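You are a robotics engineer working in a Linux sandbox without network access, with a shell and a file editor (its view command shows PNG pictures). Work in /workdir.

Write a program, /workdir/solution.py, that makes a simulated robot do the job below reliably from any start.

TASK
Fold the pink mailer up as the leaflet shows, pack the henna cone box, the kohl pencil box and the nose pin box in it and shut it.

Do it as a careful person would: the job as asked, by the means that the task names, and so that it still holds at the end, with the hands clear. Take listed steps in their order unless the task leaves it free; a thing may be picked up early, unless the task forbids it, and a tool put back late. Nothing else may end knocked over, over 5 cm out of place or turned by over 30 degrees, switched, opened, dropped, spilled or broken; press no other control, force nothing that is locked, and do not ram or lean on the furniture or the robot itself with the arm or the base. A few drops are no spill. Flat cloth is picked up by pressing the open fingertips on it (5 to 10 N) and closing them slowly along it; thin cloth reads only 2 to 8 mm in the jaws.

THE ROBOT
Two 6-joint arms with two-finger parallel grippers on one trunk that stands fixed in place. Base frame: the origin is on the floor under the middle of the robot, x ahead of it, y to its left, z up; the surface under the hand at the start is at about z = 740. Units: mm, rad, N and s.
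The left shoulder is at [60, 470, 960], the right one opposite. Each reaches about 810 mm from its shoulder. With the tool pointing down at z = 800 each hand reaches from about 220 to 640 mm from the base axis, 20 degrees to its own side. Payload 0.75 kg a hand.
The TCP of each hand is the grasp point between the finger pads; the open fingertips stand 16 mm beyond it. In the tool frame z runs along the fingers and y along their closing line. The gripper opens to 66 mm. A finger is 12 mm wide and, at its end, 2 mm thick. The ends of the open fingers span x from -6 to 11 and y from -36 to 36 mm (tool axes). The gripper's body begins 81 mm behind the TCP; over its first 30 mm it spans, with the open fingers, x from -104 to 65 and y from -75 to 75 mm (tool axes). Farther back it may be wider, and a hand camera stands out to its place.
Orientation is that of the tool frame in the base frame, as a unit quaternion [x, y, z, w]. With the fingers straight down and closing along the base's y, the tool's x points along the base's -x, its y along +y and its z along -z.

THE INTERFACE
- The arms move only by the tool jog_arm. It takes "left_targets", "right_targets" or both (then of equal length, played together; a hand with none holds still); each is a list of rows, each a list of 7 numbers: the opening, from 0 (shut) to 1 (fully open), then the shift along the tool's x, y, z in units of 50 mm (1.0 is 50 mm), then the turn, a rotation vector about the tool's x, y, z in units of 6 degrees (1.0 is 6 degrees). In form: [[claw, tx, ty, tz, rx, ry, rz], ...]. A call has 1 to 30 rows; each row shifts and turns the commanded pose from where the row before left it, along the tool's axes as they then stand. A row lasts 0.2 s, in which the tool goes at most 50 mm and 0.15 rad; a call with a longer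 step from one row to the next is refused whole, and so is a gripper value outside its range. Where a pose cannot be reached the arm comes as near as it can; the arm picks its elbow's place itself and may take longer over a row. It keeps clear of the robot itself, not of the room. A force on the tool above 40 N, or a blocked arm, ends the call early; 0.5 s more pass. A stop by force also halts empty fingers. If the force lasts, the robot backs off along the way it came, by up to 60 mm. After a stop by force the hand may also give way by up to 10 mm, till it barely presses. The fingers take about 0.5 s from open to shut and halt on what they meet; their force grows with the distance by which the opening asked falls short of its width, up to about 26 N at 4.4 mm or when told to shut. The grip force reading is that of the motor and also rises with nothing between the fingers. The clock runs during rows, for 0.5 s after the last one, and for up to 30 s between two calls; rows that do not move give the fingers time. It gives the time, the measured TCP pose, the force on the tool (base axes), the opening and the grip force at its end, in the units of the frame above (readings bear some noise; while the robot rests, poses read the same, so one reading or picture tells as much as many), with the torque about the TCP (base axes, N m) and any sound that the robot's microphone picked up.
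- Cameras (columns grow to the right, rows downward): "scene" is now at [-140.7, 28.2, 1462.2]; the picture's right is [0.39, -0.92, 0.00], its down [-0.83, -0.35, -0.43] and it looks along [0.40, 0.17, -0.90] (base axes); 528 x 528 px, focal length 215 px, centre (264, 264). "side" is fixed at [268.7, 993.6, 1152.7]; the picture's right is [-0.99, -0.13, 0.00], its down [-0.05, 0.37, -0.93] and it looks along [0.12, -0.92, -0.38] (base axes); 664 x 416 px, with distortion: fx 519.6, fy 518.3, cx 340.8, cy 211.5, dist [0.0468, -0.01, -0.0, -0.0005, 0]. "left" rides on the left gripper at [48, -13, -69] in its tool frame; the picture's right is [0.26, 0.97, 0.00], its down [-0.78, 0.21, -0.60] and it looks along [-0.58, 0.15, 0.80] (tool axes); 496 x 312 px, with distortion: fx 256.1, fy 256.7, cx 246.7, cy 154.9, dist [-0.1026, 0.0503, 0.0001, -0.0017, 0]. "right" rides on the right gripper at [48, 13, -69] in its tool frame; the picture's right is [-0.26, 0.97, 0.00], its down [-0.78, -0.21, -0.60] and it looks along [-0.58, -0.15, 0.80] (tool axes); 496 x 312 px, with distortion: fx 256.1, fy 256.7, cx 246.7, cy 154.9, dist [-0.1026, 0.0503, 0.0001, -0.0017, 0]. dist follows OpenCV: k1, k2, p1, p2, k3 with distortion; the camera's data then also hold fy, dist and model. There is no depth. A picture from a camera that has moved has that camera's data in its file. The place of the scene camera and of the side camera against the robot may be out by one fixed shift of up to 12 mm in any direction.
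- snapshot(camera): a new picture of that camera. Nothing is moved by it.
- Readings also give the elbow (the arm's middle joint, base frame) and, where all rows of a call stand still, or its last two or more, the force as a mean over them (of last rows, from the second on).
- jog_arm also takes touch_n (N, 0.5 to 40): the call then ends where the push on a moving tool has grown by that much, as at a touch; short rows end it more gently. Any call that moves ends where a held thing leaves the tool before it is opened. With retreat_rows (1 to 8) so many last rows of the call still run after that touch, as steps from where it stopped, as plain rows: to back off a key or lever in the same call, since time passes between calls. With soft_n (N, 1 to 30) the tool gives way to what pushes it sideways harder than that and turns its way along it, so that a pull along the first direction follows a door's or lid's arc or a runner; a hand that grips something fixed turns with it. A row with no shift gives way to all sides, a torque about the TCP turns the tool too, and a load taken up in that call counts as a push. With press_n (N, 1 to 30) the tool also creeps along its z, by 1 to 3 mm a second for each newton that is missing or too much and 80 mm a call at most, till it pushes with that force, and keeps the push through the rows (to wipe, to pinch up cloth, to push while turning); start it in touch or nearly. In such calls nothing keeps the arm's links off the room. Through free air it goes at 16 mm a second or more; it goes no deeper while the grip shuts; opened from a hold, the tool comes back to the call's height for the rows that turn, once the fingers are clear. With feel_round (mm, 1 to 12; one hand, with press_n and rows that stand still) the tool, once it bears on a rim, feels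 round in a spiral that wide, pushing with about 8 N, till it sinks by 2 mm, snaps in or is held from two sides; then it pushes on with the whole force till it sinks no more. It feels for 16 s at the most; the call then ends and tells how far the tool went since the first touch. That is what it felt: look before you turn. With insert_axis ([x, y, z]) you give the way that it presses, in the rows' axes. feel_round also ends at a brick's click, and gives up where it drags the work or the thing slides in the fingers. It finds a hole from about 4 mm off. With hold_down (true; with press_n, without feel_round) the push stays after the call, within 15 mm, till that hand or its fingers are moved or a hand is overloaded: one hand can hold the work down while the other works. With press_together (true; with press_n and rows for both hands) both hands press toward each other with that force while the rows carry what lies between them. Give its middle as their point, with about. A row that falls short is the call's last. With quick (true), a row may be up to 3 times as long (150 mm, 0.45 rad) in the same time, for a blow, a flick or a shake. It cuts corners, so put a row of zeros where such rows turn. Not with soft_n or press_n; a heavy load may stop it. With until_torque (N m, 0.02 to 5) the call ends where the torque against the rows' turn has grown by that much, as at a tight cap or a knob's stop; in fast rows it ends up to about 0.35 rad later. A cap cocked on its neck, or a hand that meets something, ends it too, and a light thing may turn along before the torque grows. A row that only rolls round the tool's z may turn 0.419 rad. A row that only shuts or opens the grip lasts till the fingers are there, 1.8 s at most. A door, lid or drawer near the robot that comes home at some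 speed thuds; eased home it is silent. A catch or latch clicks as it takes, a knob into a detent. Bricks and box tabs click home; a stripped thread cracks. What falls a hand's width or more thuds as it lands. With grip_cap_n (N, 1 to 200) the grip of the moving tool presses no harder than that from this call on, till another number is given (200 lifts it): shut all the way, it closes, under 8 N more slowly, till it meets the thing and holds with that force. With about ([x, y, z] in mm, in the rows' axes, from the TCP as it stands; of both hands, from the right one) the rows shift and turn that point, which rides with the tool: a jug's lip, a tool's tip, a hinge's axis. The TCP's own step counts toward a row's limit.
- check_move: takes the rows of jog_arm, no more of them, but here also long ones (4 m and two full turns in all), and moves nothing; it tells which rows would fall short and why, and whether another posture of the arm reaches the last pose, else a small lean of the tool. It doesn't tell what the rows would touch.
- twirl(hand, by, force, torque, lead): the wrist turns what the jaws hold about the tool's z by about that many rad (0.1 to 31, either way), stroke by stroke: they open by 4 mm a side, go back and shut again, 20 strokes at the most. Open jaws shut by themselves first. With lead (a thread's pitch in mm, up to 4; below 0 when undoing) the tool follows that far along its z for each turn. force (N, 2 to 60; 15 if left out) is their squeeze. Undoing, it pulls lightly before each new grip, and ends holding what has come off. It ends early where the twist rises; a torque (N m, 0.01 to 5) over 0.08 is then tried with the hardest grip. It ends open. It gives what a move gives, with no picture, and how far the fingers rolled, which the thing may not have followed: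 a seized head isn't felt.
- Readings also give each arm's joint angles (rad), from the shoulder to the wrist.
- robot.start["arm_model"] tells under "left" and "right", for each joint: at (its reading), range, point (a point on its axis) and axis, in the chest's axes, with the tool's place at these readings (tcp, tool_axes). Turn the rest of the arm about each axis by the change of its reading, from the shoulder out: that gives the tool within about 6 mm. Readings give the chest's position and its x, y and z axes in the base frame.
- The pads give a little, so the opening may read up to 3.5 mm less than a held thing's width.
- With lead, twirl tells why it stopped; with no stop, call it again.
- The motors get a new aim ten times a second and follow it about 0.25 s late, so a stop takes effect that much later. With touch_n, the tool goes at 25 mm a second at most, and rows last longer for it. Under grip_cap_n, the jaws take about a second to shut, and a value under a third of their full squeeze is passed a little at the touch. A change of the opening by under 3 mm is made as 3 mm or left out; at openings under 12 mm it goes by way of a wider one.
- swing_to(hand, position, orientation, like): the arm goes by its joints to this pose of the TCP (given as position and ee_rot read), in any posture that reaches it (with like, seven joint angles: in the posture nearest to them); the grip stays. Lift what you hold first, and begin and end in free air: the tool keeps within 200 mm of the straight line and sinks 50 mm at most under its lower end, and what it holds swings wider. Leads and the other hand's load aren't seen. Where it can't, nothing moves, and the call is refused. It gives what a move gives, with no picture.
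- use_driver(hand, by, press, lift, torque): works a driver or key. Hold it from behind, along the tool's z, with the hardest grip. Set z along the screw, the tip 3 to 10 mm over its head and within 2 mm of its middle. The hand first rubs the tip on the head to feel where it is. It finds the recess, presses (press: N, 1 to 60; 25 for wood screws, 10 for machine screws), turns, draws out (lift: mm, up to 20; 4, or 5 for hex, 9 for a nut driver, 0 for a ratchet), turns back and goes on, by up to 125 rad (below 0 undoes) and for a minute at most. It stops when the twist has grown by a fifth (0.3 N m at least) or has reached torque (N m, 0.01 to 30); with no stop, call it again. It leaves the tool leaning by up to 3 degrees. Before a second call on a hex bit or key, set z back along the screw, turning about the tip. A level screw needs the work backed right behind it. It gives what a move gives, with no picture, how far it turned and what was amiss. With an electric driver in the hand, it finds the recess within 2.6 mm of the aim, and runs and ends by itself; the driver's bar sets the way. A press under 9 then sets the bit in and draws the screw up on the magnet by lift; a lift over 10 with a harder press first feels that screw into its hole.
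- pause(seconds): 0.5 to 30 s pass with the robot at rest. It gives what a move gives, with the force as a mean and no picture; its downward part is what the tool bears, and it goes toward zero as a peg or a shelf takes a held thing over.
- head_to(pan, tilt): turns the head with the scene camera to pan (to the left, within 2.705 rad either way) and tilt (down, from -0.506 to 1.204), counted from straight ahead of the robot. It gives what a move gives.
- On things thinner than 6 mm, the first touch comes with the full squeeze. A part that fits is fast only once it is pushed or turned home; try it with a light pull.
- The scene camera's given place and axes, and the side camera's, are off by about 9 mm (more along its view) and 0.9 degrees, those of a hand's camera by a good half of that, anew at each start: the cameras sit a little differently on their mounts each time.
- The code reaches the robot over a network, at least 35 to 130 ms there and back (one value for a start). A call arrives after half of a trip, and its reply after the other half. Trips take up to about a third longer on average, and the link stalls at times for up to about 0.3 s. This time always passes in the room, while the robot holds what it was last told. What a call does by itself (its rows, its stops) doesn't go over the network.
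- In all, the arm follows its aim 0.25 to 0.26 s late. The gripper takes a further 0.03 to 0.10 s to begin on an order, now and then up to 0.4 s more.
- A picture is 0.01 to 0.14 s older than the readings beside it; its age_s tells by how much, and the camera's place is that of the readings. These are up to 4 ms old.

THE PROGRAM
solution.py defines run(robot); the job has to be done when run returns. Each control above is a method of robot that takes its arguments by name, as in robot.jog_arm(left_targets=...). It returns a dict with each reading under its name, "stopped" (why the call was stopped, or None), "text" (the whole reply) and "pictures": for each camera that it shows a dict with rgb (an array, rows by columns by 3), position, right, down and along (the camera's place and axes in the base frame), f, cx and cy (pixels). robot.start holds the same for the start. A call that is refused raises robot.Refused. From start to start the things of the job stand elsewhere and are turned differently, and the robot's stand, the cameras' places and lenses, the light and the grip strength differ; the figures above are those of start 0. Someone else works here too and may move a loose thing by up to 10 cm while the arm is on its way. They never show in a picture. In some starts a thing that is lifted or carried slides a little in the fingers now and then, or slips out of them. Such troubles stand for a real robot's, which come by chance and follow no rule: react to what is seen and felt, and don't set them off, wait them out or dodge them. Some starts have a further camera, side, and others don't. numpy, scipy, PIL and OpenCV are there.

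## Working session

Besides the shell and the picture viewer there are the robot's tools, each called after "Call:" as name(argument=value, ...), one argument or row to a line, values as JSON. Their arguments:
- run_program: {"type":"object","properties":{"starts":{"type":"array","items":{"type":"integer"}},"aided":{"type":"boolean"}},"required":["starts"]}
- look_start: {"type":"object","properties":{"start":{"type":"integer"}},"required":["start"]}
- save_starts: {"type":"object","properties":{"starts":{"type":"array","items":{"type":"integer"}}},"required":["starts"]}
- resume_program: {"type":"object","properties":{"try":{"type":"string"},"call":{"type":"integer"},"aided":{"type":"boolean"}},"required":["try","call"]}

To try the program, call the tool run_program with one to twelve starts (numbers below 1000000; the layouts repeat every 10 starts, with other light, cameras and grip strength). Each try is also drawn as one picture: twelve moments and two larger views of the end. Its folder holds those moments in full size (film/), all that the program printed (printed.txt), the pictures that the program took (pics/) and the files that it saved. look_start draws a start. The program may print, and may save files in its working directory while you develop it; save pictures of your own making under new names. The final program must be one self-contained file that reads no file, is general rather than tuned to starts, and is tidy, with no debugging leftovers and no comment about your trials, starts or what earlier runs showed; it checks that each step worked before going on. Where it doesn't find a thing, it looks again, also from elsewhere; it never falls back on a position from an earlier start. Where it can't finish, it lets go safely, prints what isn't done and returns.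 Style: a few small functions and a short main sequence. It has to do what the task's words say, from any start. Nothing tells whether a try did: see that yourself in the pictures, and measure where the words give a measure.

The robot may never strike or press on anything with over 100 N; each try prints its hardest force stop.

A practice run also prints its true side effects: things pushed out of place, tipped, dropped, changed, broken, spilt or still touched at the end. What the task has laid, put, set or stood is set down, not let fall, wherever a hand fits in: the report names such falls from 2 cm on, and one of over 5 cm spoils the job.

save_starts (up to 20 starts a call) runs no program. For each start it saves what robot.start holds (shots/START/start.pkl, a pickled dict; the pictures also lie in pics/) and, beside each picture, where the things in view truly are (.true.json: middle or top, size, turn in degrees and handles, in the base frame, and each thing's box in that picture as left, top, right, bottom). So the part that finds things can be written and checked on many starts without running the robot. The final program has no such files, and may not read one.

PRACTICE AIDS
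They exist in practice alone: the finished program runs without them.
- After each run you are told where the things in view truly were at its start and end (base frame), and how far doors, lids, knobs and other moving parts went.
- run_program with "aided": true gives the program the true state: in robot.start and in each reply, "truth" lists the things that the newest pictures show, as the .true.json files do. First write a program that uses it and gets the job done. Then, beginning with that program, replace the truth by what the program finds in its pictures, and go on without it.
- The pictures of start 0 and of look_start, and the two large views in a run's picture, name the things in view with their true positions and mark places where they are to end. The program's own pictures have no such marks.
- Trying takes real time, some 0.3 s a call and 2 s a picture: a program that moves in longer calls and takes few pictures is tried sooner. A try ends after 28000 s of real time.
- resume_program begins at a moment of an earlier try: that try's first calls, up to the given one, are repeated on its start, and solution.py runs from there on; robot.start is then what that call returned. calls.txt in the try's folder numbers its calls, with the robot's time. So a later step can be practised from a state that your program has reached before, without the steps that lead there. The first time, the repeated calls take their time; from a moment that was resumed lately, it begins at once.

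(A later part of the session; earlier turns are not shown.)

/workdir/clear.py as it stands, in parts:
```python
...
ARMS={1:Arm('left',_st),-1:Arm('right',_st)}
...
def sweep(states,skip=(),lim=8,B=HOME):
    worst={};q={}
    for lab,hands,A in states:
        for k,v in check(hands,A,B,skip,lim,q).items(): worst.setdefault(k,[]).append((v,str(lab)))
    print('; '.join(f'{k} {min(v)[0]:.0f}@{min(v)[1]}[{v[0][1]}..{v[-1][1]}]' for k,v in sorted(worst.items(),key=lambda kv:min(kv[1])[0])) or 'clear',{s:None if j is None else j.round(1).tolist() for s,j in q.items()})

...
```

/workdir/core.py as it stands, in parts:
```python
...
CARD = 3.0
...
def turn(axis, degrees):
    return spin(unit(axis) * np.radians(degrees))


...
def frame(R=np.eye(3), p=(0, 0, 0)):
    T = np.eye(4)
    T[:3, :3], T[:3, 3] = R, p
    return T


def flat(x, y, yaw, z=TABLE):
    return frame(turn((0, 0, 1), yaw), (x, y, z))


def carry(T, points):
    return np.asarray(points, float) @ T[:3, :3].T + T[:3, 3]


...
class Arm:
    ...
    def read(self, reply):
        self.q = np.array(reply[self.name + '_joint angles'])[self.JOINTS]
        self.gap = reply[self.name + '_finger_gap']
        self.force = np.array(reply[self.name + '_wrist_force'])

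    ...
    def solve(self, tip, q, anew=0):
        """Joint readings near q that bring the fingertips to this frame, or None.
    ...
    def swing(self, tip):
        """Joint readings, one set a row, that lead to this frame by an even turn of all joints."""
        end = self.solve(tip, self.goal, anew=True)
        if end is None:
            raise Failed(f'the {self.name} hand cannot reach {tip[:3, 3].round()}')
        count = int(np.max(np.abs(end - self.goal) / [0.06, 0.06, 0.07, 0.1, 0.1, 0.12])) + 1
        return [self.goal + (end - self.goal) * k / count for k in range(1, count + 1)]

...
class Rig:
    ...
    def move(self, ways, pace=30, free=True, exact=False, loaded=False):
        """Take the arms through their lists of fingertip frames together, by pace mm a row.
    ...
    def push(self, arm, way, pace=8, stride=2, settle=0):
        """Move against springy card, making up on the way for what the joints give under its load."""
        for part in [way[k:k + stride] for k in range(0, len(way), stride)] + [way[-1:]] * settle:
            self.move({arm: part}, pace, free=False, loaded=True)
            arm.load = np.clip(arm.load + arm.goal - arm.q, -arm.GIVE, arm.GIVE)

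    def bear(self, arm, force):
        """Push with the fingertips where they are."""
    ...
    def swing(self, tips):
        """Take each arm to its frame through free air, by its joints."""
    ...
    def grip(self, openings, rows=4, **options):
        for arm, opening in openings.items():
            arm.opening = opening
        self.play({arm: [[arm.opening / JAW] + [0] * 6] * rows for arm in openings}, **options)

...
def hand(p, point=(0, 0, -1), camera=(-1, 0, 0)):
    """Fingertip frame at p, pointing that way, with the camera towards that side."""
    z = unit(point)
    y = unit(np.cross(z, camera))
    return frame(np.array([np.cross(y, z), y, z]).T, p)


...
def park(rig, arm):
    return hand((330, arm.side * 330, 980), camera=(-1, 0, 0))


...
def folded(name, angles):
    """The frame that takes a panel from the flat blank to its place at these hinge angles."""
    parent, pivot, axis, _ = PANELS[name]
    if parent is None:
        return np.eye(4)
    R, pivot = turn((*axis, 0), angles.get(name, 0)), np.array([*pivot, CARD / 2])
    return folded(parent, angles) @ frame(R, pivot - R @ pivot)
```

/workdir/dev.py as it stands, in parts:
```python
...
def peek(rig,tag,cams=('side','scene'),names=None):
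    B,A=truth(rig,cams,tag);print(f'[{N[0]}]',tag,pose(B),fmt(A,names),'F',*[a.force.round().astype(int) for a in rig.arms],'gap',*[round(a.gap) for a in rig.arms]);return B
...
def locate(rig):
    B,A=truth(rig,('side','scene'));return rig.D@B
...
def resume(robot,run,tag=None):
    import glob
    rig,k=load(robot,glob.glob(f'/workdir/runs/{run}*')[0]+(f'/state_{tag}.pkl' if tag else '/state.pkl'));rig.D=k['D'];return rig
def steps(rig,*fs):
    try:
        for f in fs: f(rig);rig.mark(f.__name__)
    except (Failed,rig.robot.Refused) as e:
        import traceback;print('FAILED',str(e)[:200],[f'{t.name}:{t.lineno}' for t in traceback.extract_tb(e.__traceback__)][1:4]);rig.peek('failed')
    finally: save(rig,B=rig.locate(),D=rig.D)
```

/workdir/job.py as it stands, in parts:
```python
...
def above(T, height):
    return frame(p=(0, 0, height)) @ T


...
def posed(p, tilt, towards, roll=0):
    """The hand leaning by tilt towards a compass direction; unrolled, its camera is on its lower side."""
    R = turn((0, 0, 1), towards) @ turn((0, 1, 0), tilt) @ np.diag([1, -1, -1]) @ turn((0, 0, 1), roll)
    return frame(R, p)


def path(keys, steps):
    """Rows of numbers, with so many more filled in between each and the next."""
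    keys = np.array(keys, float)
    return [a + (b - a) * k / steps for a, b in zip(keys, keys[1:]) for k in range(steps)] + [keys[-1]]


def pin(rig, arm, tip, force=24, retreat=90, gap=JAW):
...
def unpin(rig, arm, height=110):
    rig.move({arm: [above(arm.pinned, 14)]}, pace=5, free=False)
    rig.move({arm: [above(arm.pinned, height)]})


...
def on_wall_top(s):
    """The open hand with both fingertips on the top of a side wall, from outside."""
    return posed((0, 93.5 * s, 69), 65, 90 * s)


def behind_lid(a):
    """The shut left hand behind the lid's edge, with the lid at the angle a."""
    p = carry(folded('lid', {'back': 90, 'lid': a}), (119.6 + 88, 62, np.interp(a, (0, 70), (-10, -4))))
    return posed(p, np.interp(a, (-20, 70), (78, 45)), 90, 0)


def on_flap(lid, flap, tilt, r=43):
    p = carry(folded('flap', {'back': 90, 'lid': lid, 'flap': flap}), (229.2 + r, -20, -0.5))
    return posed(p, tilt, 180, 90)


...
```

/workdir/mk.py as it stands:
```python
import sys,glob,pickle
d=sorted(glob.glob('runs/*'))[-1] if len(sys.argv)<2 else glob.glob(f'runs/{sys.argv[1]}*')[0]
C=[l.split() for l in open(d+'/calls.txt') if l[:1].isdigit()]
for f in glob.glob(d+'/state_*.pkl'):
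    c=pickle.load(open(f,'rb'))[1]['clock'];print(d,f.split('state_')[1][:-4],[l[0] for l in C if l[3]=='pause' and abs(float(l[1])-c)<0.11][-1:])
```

```bash
cd /workdir && python - <<'E'
s=open('job.py').read()
s=s[:s.index('def on_flap')]+'''def raise_lid(rig):
    L, R = rig.arms
    pin(rig, R, rig.locate() @ on_wall_top(-1), 28, 50)
    B = rig.locate()
    rig.grip({L: 0}, rows=1)
    first = B @ behind_lid(-64)
    rig.swing({L: above(first, 60) @ frame(p=(0, 0, -70))})
    rig.move({L: [first @ frame(p=(0, 0, -60)), first]}, pace=20)
    rig.move({L: [B @ behind_lid(a) for a in (*range(-50, 1, 10), 5)]}, pace=10, free=False)
    rig.move({L: [B @ behind_lid(-15), B @ frame(p=(0, 60, 40)) @ behind_lid(-15)]}, pace=15, free=False)


def round_flap(lid, flap, skew, r=8):
    """The left hand with the flap between its fingers, from its free edge and by skew from the left."""
    tip = hand((229.2 + r, -15, CARD / 2), turn((0, 0, 1), skew) @ (-1, 0, 0), (0, -1, 0))
    return folded('flap', {'back': 90, 'lid': lid, 'flap': flap}) @ tip


CREASE_KEYS = [(-8, 0, 35), (-12, 25, 15), (-20, 55, 0), (-32, 88, 0), (-45, 122, 0)]


def crease_flap(rig):
    B, L = rig.locate(), rig.left
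    rig.grip({L: 50}, rows=1)
    first = B @ round_flap(*CREASE_KEYS[0])
    rig.swing({L: first @ frame(p=(0, 0, -95))})
    rig.move({L: [first]}, pace=15)
    rig.grip({L: 7}, rows=3)
    for a, key in zip(CREASE_KEYS, CREASE_KEYS[1:]):
        rig.push(L, [B @ round_flap(*k) for k in path([a, key], 2)[1:]], pace=8, stride=1)
        rig.peek(f'crease{key[1]}', names='lid flap')
    rig.robot.pause(seconds=4)
    rig.move({L: [(B @ round_flap(-30, 98, 0), 12), (B @ round_flap(-15, 80, 0), 20), (B @ round_flap(0, 68, 0), 28)]}, pace=10, free=False)
    rig.move({L: [B @ round_flap(0, 68, 0, 68)]}, pace=12, free=False)


def on_flap(lid, flap, tilt, r=43):
    """The shut left hand with a corner of its fingertips on the outside of the flap."""
    p = carry(folded('flap', {'back': 90, 'lid': lid, 'flap': flap}), (229.2 + r, -55, 0))
    return posed(p, tilt, 165) @ frame(p=(4.8, 0, 0))


FLAP_KEYS = [(-14, 66, 30), (10, 66, 25), (30, 68, 22), (46, 74, 22), (52, 88, 24), (53, 100, 26), (52, 112, 30), (61, 113, 34),
             (67, 112, 36)]


def tuck_flap(rig):
    B, L = rig.locate(), rig.left
    rig.move({L: [(B @ frame(p=(-70, 0, 25)) @ on_flap(*FLAP_KEYS[0]), 0), B @ frame(p=(0, 0, 10)) @ on_flap(*FLAP_KEYS[0])]})
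    rig.move({L: [B @ on_flap(*key) for key in path(FLAP_KEYS[:4], 2)]}, pace=10, free=False)
    rig.peek('swept', names='lid flap')
    for a, key in zip(FLAP_KEYS[3:], FLAP_KEYS[4:]):
        rig.push(L, [B @ on_flap(*k) for k in path([a, key], 2)[1:]], pace=4, stride=1)
        rig.peek(f'flap{key[0]}_{key[1]}', names='lid flap')
        print('   off', L.tip()[:3, 3] - (B @ on_flap(*key))[:3, 3])
    last = on_flap(*FLAP_KEYS[-1])
    rig.move({L: [B @ frame(p=(-18, 0, 9)) @ last]}, pace=4, free=False)
    rig.move({L: [B @ frame(p=(-18, 0, 70)) @ last]})


def press_lid(rig):
    B, L = rig.locate(), rig.left

    def at(a):
        return B @ posed(carry(folded('lid', {'back': 90, 'lid': a}), (119.6 + 92, -20, -2)), 20, 165)
    rig.move({L: [at(45)]})
    for aa in ((60, 70), (80,), (88,), (92,)):
        rig.push(L, [at(a) for a in aa], pace=5)
        rig.peek(f'lid{aa[-1]}', names='lid flap Lw Rw front back')
    rig.bear(L, (0, 0, -12))
    rig.peek('borne', names='lid flap Lw Rw front back')
    print(rig.heard)
    rig.robot.pause(seconds=4)
    rig.move({L: [at(85), at(50)]}, pace=5, free=False)
'''
open('job.py','w').write(s)
E
cat > t9.py <<'E'
from clear import *
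E={(w+' ear',t):90 for w in ('front','back') for t in (1,-1)}
A={'front':88,'back':89,'lid':-52,**E,**{(n,t):90 for n in ('outer','top','inner','wing') for t in (1,-1)}}
for B in (flat(361,19,-2),flat(378,10,3)):
  H={-1:(B@on_wall_top(-1),66)}
  K=[(*CREASE_KEYS[0],103)]+[(*k,8) for k in path(CREASE_KEYS,3)]+[(-30,98,0,8),(-15,80,0,8),(0,68,0,8),(0,68,0,68)]
  sweep([(np.round(k[:2]),{**H,1:(B@round_flap(*k),8)},{**A,'lid':k[0],'flap':k[1]}) for k in K],skip=('tip','Rfin','/flap'),B=B,lim=30)
  q=None
  for k in K[::2]:
    T=B@round_flap(*k);q=ARMS[1].solve(T,ARMS[1].zero if q is None else q,anew=int(q is None));print(np.round(k),q)
  sweep([(np.round(k[:2]),{**H,1:(B@on_flap(*k),0)},{**A,'lid':k[0],'flap':k[1]}) for k in path(FLAP_KEYS,2)],skip=('Ltip','Rtip','Rfin'),B=B,lim=25)
E
python t9.py
```

```text
L IK -99@[-28.  77.][[-28.  77.]..[-32.  88.]]; Lfin+/lid 11@[-45. 122.][[-8.  0.]..[ 0 68]]; Lfin-/lid 11@[-8.  0.][[-8.  0.]..[ 0 68]] {-1: [0.6, 0.6, 2.1, 2.0, 0.9, -2.7], 1: [1.4, 0.6, 1.6, -1.4, 1.2, -2.7]}
[ -8   0  35 103] [0.7 0.7 0.7 0.6 1.4 2.3]
[-9.  8. 28.  8.] [0.8 0.7 1.1 0.4 1.1 2.2]
[-12.  25.  15.   8.] [0.9 0.7 1.1 0.  1.1 2.4]
[-17.  45.   5.   8.] [ 1.   0.7  1.1 -0.4  1.1  2.6]
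[-24.  66.   0.   8.] [ 1.1  0.7  1.2 -0.7  1.   2.9]
[-32.  88.   0.   8.] None
[-41. 111.   0.   8.] [ 1.1  0.8  1.3 -1.5  1.  -2.7]
[-30  98   0   8] [ 1.2  0.7  1.4 -1.4  1.  -2.7]
[ 0 68  0  8] [ 1.3  0.7  1.5 -1.4  1.1 -2.7]
Lfin+/flap 0@[-14.  66.][[-14.  66.]..[ 67. 112.]]; Lfin-/flap 0@[-14.  66.][[-14.  66.]..[ 67. 112.]]; Lfin+/front 1@[ 67. 112.][[ 56. 112.]..[ 67. 112.]]; Lfin-/front 2@[ 67. 112.][[ 56. 112.]..[ 67. 112.]]; Lfin+/lid 11@[ 67. 112.][[ 53. 100.]..[ 67. 112.]]; hands 12@[ 67. 112.][[52. 94.]..[ 67. 112.]]; Lfin-/lid 15@[ 67. 112.][[ 52. 106.]..[ 67. 112.]]; Lcam/plate 22@[ 67. 112.][[ 67. 112.]..[ 67. 112.]] {-1: [0.6, 0.6, 2.1, 2.0, 0.9, -2.7], 1: [1.3, 0.7, 1.5, -0.8, 0.8, 1.5]}
L IK -99@[-28.  77.][[-28.  77.]..[-32.  88.]]; Lfin+/lid 11@[-45. 122.][[-8.  0.]..[ 0 68]]; Lfin-/lid 11@[-8.  0.][[-8.  0.]..[ 0 68]] {-1: [0.5, 0.7, 1.9, 1.7, 1.0, -2.5], 1: [1.3, 0.7, 1.4, -1.3, 1.2, -2.7]}
[ -8   0  35 103] [0.7 0.7 0.7 0.5 1.4 2.3]
[-9.  8. 28.  8.] [0.8 0.7 1.  0.4 1.1 2.3]
[-12.  25.  15.   8.] [ 0.9  0.7  0.9 -0.   1.1  2.5]
[-17.  45.   5.   8.] [ 1.   0.7  0.9 -0.4  1.1  2.7]
[-24.  66.   0.   8.] [ 1.1  0.8  1.  -0.7  1.1  2.9]
[-32.  88.   0.   8.] None
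[-41. 111.   0.   8.] [ 1.1  0.9  1.2 -1.4  1.1 -2.8]
[-30  98   0   8] [ 1.1  0.8  1.2 -1.4  1.1 -2.8]
[ 0 68  0  8] [ 1.2  0.7  1.3 -1.3  1.1 -2.7]
Lfin+/flap 0@[-14.  66.][[-14.  66.]..[ 67. 112.]]; Lfin-/flap 0@[-14.  66.][[-14.  66.]..[ 67. 112.]]; Lfin+/front 1@[ 67. 112.][[ 56. 112.]..[ 67. 112.]]; Lfin-/front 2@[ 67. 112.][[ 56. 112.]..[ 67. 112.]]; Lfin+/lid 11@[ 67. 112.][[ 53. 100.]..[ 67. 112.]]; hands 12@[ 67. 112.][[52. 94.]..[ 67. 112.]]; Lfin-/lid 15@[ 67. 112.][[ 52. 106.]..[ 67. 112.]] {-1: [0.5, 0.7, 1.9, 1.7, 1.0, -2.5], 1: [1.3, 0.8, 1.3, -0.7, 0.9, 1.5]}
```

```bash
cd /workdir && sed -i 's/turn((0, 0, 1), skew) @ (-1, 0, 0), (0, -1, 0))/turn((0, 0, 1), skew) @ (-1, 0, 0), (0, 1, 0))/' job.py && python t9.py | grep -v '^\[' | cut -c1-330; cat > solution.py <<'E'
import sys; sys.path.insert(0,'/workdir')
from dev import *
from job import *
def run(robot):
    rig=resume(robot,'059','wing_r');L,R=rig.arms
    def done(rig):
        unpin(rig,R);rig.swing({a:park(rig,a) for a in rig.arms});rig.robot.pause(seconds=10)
    steps(rig,raise_lid,crease_flap,tuck_flap,press_lid,done)
E
```

```text
hands -14@[-32.  88.][[-17.  45.]..[ 0 68]]; Lfin-/lid 11@[-45. 122.][[-8.  0.]..[ 0 68]]; Lfin+/lid 12@[-8.  0.][[-8.  0.]..[ 0 68]] {-1: [0.6, 0.6, 2.1, 2.0, 0.9, -2.7], 1: [1.4, 0.6, 1.5, -1.3, 1.2, 0.5]}
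Lfin+/flap 0@[-14.  66.][[-14.  66.]..[ 67. 112.]]; Lfin-/flap 0@[-14.  66.][[-14.  66.]..[ 67. 112.]]; Lfin+/front 1@[ 67. 112.][[ 56. 112.]..[ 67. 112.]]; Lfin-/front 2@[ 67. 112.][[ 56. 112.]..[ 67. 112.]]; Lfin+/lid 11@[ 67. 112.][[ 53. 100.]..[ 67. 112.]]; hands 12@[ 67. 112.][[52. 94.]..[ 67. 112.]]; Lfin-/lid 15@[ 67. 112
hands -14@[-32.  88.][[-17.  45.]..[ 0 68]]; Lfin-/lid 11@[-45. 122.][[-8.  0.]..[ 0 68]]; Lfin+/lid 12@[-8.  0.][[-8.  0.]..[ 0 68]] {-1: [0.5, 0.7, 1.9, 1.7, 1.0, -2.5], 1: [1.3, 0.7, 1.4, -1.3, 1.3, 0.4]}
Lfin+/flap 0@[-14.  66.][[-14.  66.]..[ 67. 112.]]; Lfin-/flap 0@[-14.  66.][[-14.  66.]..[ 67. 112.]]; Lfin+/front 1@[ 67. 112.][[ 56. 112.]..[ 67. 112.]]; Lfin-/front 2@[ 67. 112.][[ 56. 112.]..[ 67. 112.]]; Lfin+/lid 11@[ 67. 112.][[ 53. 100.]..[ 67. 112.]]; hands 12@[ 67. 112.][[52. 94.]..[ 67. 112.]]; Lfin-/lid 15@[ 67. 112
```

```bash
cd /workdir && sed -i 's/^CREASE_KEYS = .*/CREASE_KEYS = [(-8, 0, 35), (-12, 25, 22), (-20, 55, 16), (-32, 88, 16), (-45, 122, 16)]/; s/round_flap(-30, 98, 0)/round_flap(-30, 98, 16)/; s/round_flap(-15, 80, 0)/round_flap(-15, 80, 16)/; s/round_flap(0, 68, 0)/round_flap(0, 68, 16)/; s/round_flap(0, 68, 0, 68)/round_flap(0, 68, 16, 68)/; s/posed((0, 93.5 \* s, 69), 65, 90 \* s)/posed((0, 94 * s, 69), 71, 90 * s)/' job.py && sed -i 's/(-30,98,0,8),(-15,80,0,8),(0,68,0,8),(0,68,0,68)/(-30,98,16,8),(-15,80,16,8),(0,68,16,8),(0,68,16,68)/' t9.py && python t9.py | grep -v '^\[' | cut -c1-400
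```

```text
Lfin-/lid 9@[-45. 122.][[-8.  0.]..[ 0 68]]; Lfin+/lid 12@[-8.  0.][[-8.  0.]..[ 0 68]]; Lcam/Lw 17@[-45. 122.][[-36.  99.]..[-30  98]] {-1: [0.6, 0.7, 2.1, 2.0, 1.0, -2.8], 1: [1.3, 0.4, 1.8, -1.6, 0.9, 0.7]}
Lfin+/flap 0@[-14.  66.][[-14.  66.]..[ 67. 112.]]; Lfin-/flap 0@[-14.  66.][[-14.  66.]..[ 67. 112.]]; Lfin+/front 1@[ 67. 112.][[ 56. 112.]..[ 67. 112.]]; Lfin-/front 2@[ 67. 112.][[ 56. 112.]..[ 67. 112.]]; Lfin+/lid 11@[ 67. 112.][[ 53. 100.]..[ 67. 112.]]; hands 12@[ 67. 112.][[52. 94.]..[ 67. 112.]]; Lfin-/lid 15@[ 67. 112.][[ 52. 106.]..[ 67. 112.]]; Lcam/plate 22@[ 67. 112.][[ 67. 112.]..[
Lfin-/lid 9@[-45. 122.][[-8.  0.]..[ 0 68]]; Lfin+/lid 12@[-8.  0.][[-8.  0.]..[ 0 68]]; Lcam/Lw 17@[-45. 122.][[-36.  99.]..[-30  98]] {-1: [0.5, 0.7, 1.9, 1.8, 1.1, -2.6], 1: [1.3, 0.5, 1.7, -1.5, 1.0, 0.6]}
Lfin+/flap 0@[-14.  66.][[-14.  66.]..[ 67. 112.]]; Lfin-/flap 0@[-14.  66.][[-14.  66.]..[ 67. 112.]]; Lfin+/front 1@[ 67. 112.][[ 56. 112.]..[ 67. 112.]]; Lfin-/front 2@[ 67. 112.][[ 56. 112.]..[ 67. 112.]]; Lfin+/lid 11@[ 67. 112.][[ 53. 100.]..[ 67. 112.]]; hands 12@[ 67. 112.][[52. 94.]..[ 67. 112.]]; Lfin-/lid 15@[ 67. 112.][[ 52. 106.]..[ 67. 112.]] {-1: [0.5, 0.7, 1.9, 1.8, 1.1, -2.6], 1: 
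```

Call:
resume_program(
  try="059_start16",
  call=703,
  aided=true,
)

```text
start 16: the program ran to its end; ended at 1214 s after 113 calls; force stops 0; side effects: none; picture: runs/061_start16/film.png
truly, at the start (base frame, mm): pink mailer middle [330.0, 42.0, 741.0], turned -94.0 degrees; henna cone box middle [614.0, 385.0, 749.0], turned -178.0 degrees; pink mailer inside top [334.0, 42.0, 743.0], turned -94.0 degrees; kohl pencil box middle [559.0, -178.0, 748.0], turned -93.0 degrees; nose pin box middle [668.0, -114.0, 749.0], turned 90.0 degrees; pink mailer left outer wall middle [339.0, 172.0, 741.0], turned to -0.0 degrees (shut 90.0, open 0.0); pink mailer left wall top middle [341.0, 207.0, 741.0], turned to 0.0 degrees (shut 90.0, open 0.0); pink mailer left front ear middle [252.0, 168.0, 741.0], turned to -0.0 degrees (shut 90.0, open 0.0); pink mailer left inner wall middle [343.0, 241.0, 741.0], turned to 0.0 degrees (shut 90.0, open 0.0); pink mailer left back ear middle [424.0, 157.0, 741.0], turned to 0.0 degrees (shut 90.0, open 0.0); pink mailer front wall middle [243.0, 48.0, 741.0], turned to -0.0 degrees (shut 90.0, open 0.0); pink mailer right outer wall middle [322.0, -87.0, 741.0], turned to -0.0 degrees (shut 90.0, open 0.0); pink mailer right front ear middle [236.0, -72.0, 741.0], turned to -0.0 degrees (shut 90.0, open 0.0); pink mailer right wall top middle [320.0, -122.0, 741.0], turned to 0.0 degrees (shut 90.0, open 0.0); pink mailer right inner wall middle [317.0, -156.0, 741.0], turned to 0.0 degrees (shut 90.0, open 0.0); pink mailer back wall middle [418.0, 37.0, 741.0], turned to -0.0 degrees (shut 90.0, open 0.0)
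truly, at the end (base frame, mm): pink mailer middle [363.0, 23.0, 741.0], turned -93.0 degrees; henna cone box middle [614.0, 385.0, 749.0], turned -178.0 degrees; pink mailer inside top [367.0, 23.0, 743.0], turned -93.0 degrees; kohl pencil box middle [272.0, -388.0, 748.0], turned 90.0 degrees; nose pin box middle [668.0, -114.0, 749.0], turned 90.0 degrees; scrap tray middle [423.0, -320.0, 751.0], turned -90.0 degrees; pink mailer left lid wing middle [416.0, 107.0, 864.0], turned to 90.9 degrees (shut 90.0, open 0.0); pink mailer left wall top middle [368.0, 118.0, 805.0], turned to 74.8 degrees (shut 90.0, open 0.0); pink mailer right lid wing middle [407.0, -66.0, 864.0], turned to 90.5 degrees (shut 90.0, open 0.0); pink mailer left outer wall middle [369.0, 122.0, 773.0], turned to 89.8 degrees (shut 90.0, open 0.0); pink mailer left inner wall middle [368.0, 115.0, 775.0], turned to 104.3 degrees (shut 90.0, open 0.0); pierced copper dome middle [543.0, -350.0, 769.0], turned 90.0 degrees; pink mailer right wall top middle [358.0, -72.0, 805.0], turned to 78.5 degrees (shut 90.0, open 0.0); incense burner middle [423.0, -550.0, 771.0], turned -90.0 degrees; pink mailer tuck flap middle [427.0, 20.0, 928.0], turned to 65.8 degrees (shut 90.0, open 0.0); pink mailer right outer wall middle [358.0, -75.0, 773.0], turned to 89.7 degrees (shut 90.0, open 0.0)
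truly, parts that move: pink mailer left outer wall turns from 90 (shut) to 0 (open) degrees: -0 at the start, -0 to 90.4 on the way, 89.8 at the end; pink mailer left wall top turns from 90 (shut) to 0 (open) degrees: 0 at the start, 0 to 76.3 on the way, 74.8 at the end; pink mailer left front ear turns from 90 (shut) to 0 (open) degrees: -0 at the start, -0 to -0 on the way, -0 at the end; pink mailer left inner wall turns from 90 (shut) to 0 (open) degrees: 0 at the start, 0 to 104.3 on the way, 104.3 at the end; pink mailer left back ear turns from 90 (shut) to 0 (open) degrees: 0 at the start, 0 to 0 on the way, 0 at the end; pink mailer front wall turns from 90 (shut) to 0 (open) degrees: -0 at the start, -0 to 89.5 on the way, 89.4 at the end; pink mailer right outer wall turns from 90 (shut) to 0 (open) degrees: -0 at the start, -0 to 90.4 on the way, 89.7 at the end; pink mailer right front ear turns from 90 (shut) to 0 (open) degrees: -0 at the start, -0 to -0 on the way, -0 at the end
pin [ 0.4 -1.4 25.3] [-2.6 -2.2  0.4]
[1] == raise_lid [359.6  21.   -1. ] Rt=79 Ro=90 Ri=101 Rbe=90 Rw=90 Lw=91 front=90 back=91 lid=-16 Lt=75 F [ 5 -1 -2] [-1 -2 27] gap 0 66
[2] crease25 [359.9  20.7  -1.3] flap=11 lid=-11 F [ 4 -4  1] [-1 -2 27] gap 8 66
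slip 3
[3] crease55 [363.5  22.2  -3.4] flap=41 lid=-17 F [ 2 -3  1] [ 1 -3 21] gap 8 66
slip 3
[4] crease88 [363.5  22.6  -3.4] flap=76 lid=-27 F [ 1 -1  6] [ 2  1 24] gap 6 66
[5] crease122 [363.5  22.6  -3.3] flap=114 lid=-44 F [2 0 8] [ 2 -1 23] gap 6 66
[6] == crease_flap [363.4  22.8  -3.3] Rt=79 Ro=90 Ri=101 Rw=90 flap=66 front=90 lid=-16 back=90 Lw=91 Lt=75 Li=104 Lo=90 F [ 2 -5 -1] [ 2  0 24] gap 28 66
[7] swept [363.4  22.9  -3.2] lid=-16 flap=66 F [ 0 -2  2] [ 1  0 24] gap 0 66
[8] flap52_88 [363.4  22.9  -3.2] lid=-16 flap=66 F [0 0 1] [ 1  0 23] gap 0 66
   off [ 0.6 -0.3  0.6]
[9] flap53_100 [363.4  22.9  -3.2] lid=-16 flap=66 F [ 0 -1  1] [ 1  0 23] gap 0 66
   off [-0.7 -0.3  0.3]
[10] flap52_112 [363.4  22.9  -3.2] lid=-16 flap=66 F [ 1 -2  2] [ 2  0 23] gap 0 66
   off [-0.3 -0.9 -1.1]
[11] flap61_113 [363.4  22.9  -3.2] lid=-16 flap=66 F [ 0 -1  3] [ 2  0 24] gap 0 66
   off [ 0.7 -0.3 -0. ]
[12] flap67_112 [363.4  22.9  -3.2] lid=-16 flap=66 F [1 1 3] [ 1 -1 22] gap 0 66
   off [ 1.5 -0.4  1.6]
[13] == tuck_flap [363.3  22.9  -3.2] Rt=79 Ro=90 Ri=101 Rw=90 front=89 back=90 lid=-16 flap=66 Lt=75 Lw=91 Li=104 Lo=90 F [ 1  0 -3] [ 2  0 24] gap 0 66
[14] lid70 [363.2  22.9  -3.2] Rw=90 front=89 lid=-16 flap=66 back=90 Lw=91 F [1 0 2] [ 2  0 24] gap 0 66
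[15] lid80 [363.2  22.9  -3.2] Rw=90 front=89 lid=-16 back=90 flap=66 Lw=91 F [ 1 -1  2] [ 2  1 23] gap 0 66
[16] lid88 [363.2  22.9  -3.2] front=89 Rw=90 back=90 lid=-16 Lw=91 flap=66 F [0 0 3] [ 1  0 23] gap 0 66
[17] lid92 [363.2  22.9  -3.2] front=89 Rw=90 back=90 lid=-16 Lw=91 flap=66 F [ 2 -1  1] [ 1 -1 24] gap 0 66
[18] borne [363.2  22.9  -3.2] front=89 Rw=90 back=90 lid=-16 Lw=91 flap=66 F [-1  3  1] [ 1  0 23] gap 0 66

[19] == press_lid [363.2  22.9  -3.2] Rt=78 Ro=90 Ri=101 Rw=90 flap=66 lid=-16 front=89 Lw=91 back=90 Lt=75 Li=104 Lo=90 F [ 0 -1 -2] [ 1  0 23] gap 0 66
[20] == done [363.3  23.3  -3.1] Lw=91 Lt=75 Rw=90 Lo=90 Li=104 Rt=78 flap=66 Ro=90 F [ 4 -1  0] [ 0  1 -3] gap 0 66
```

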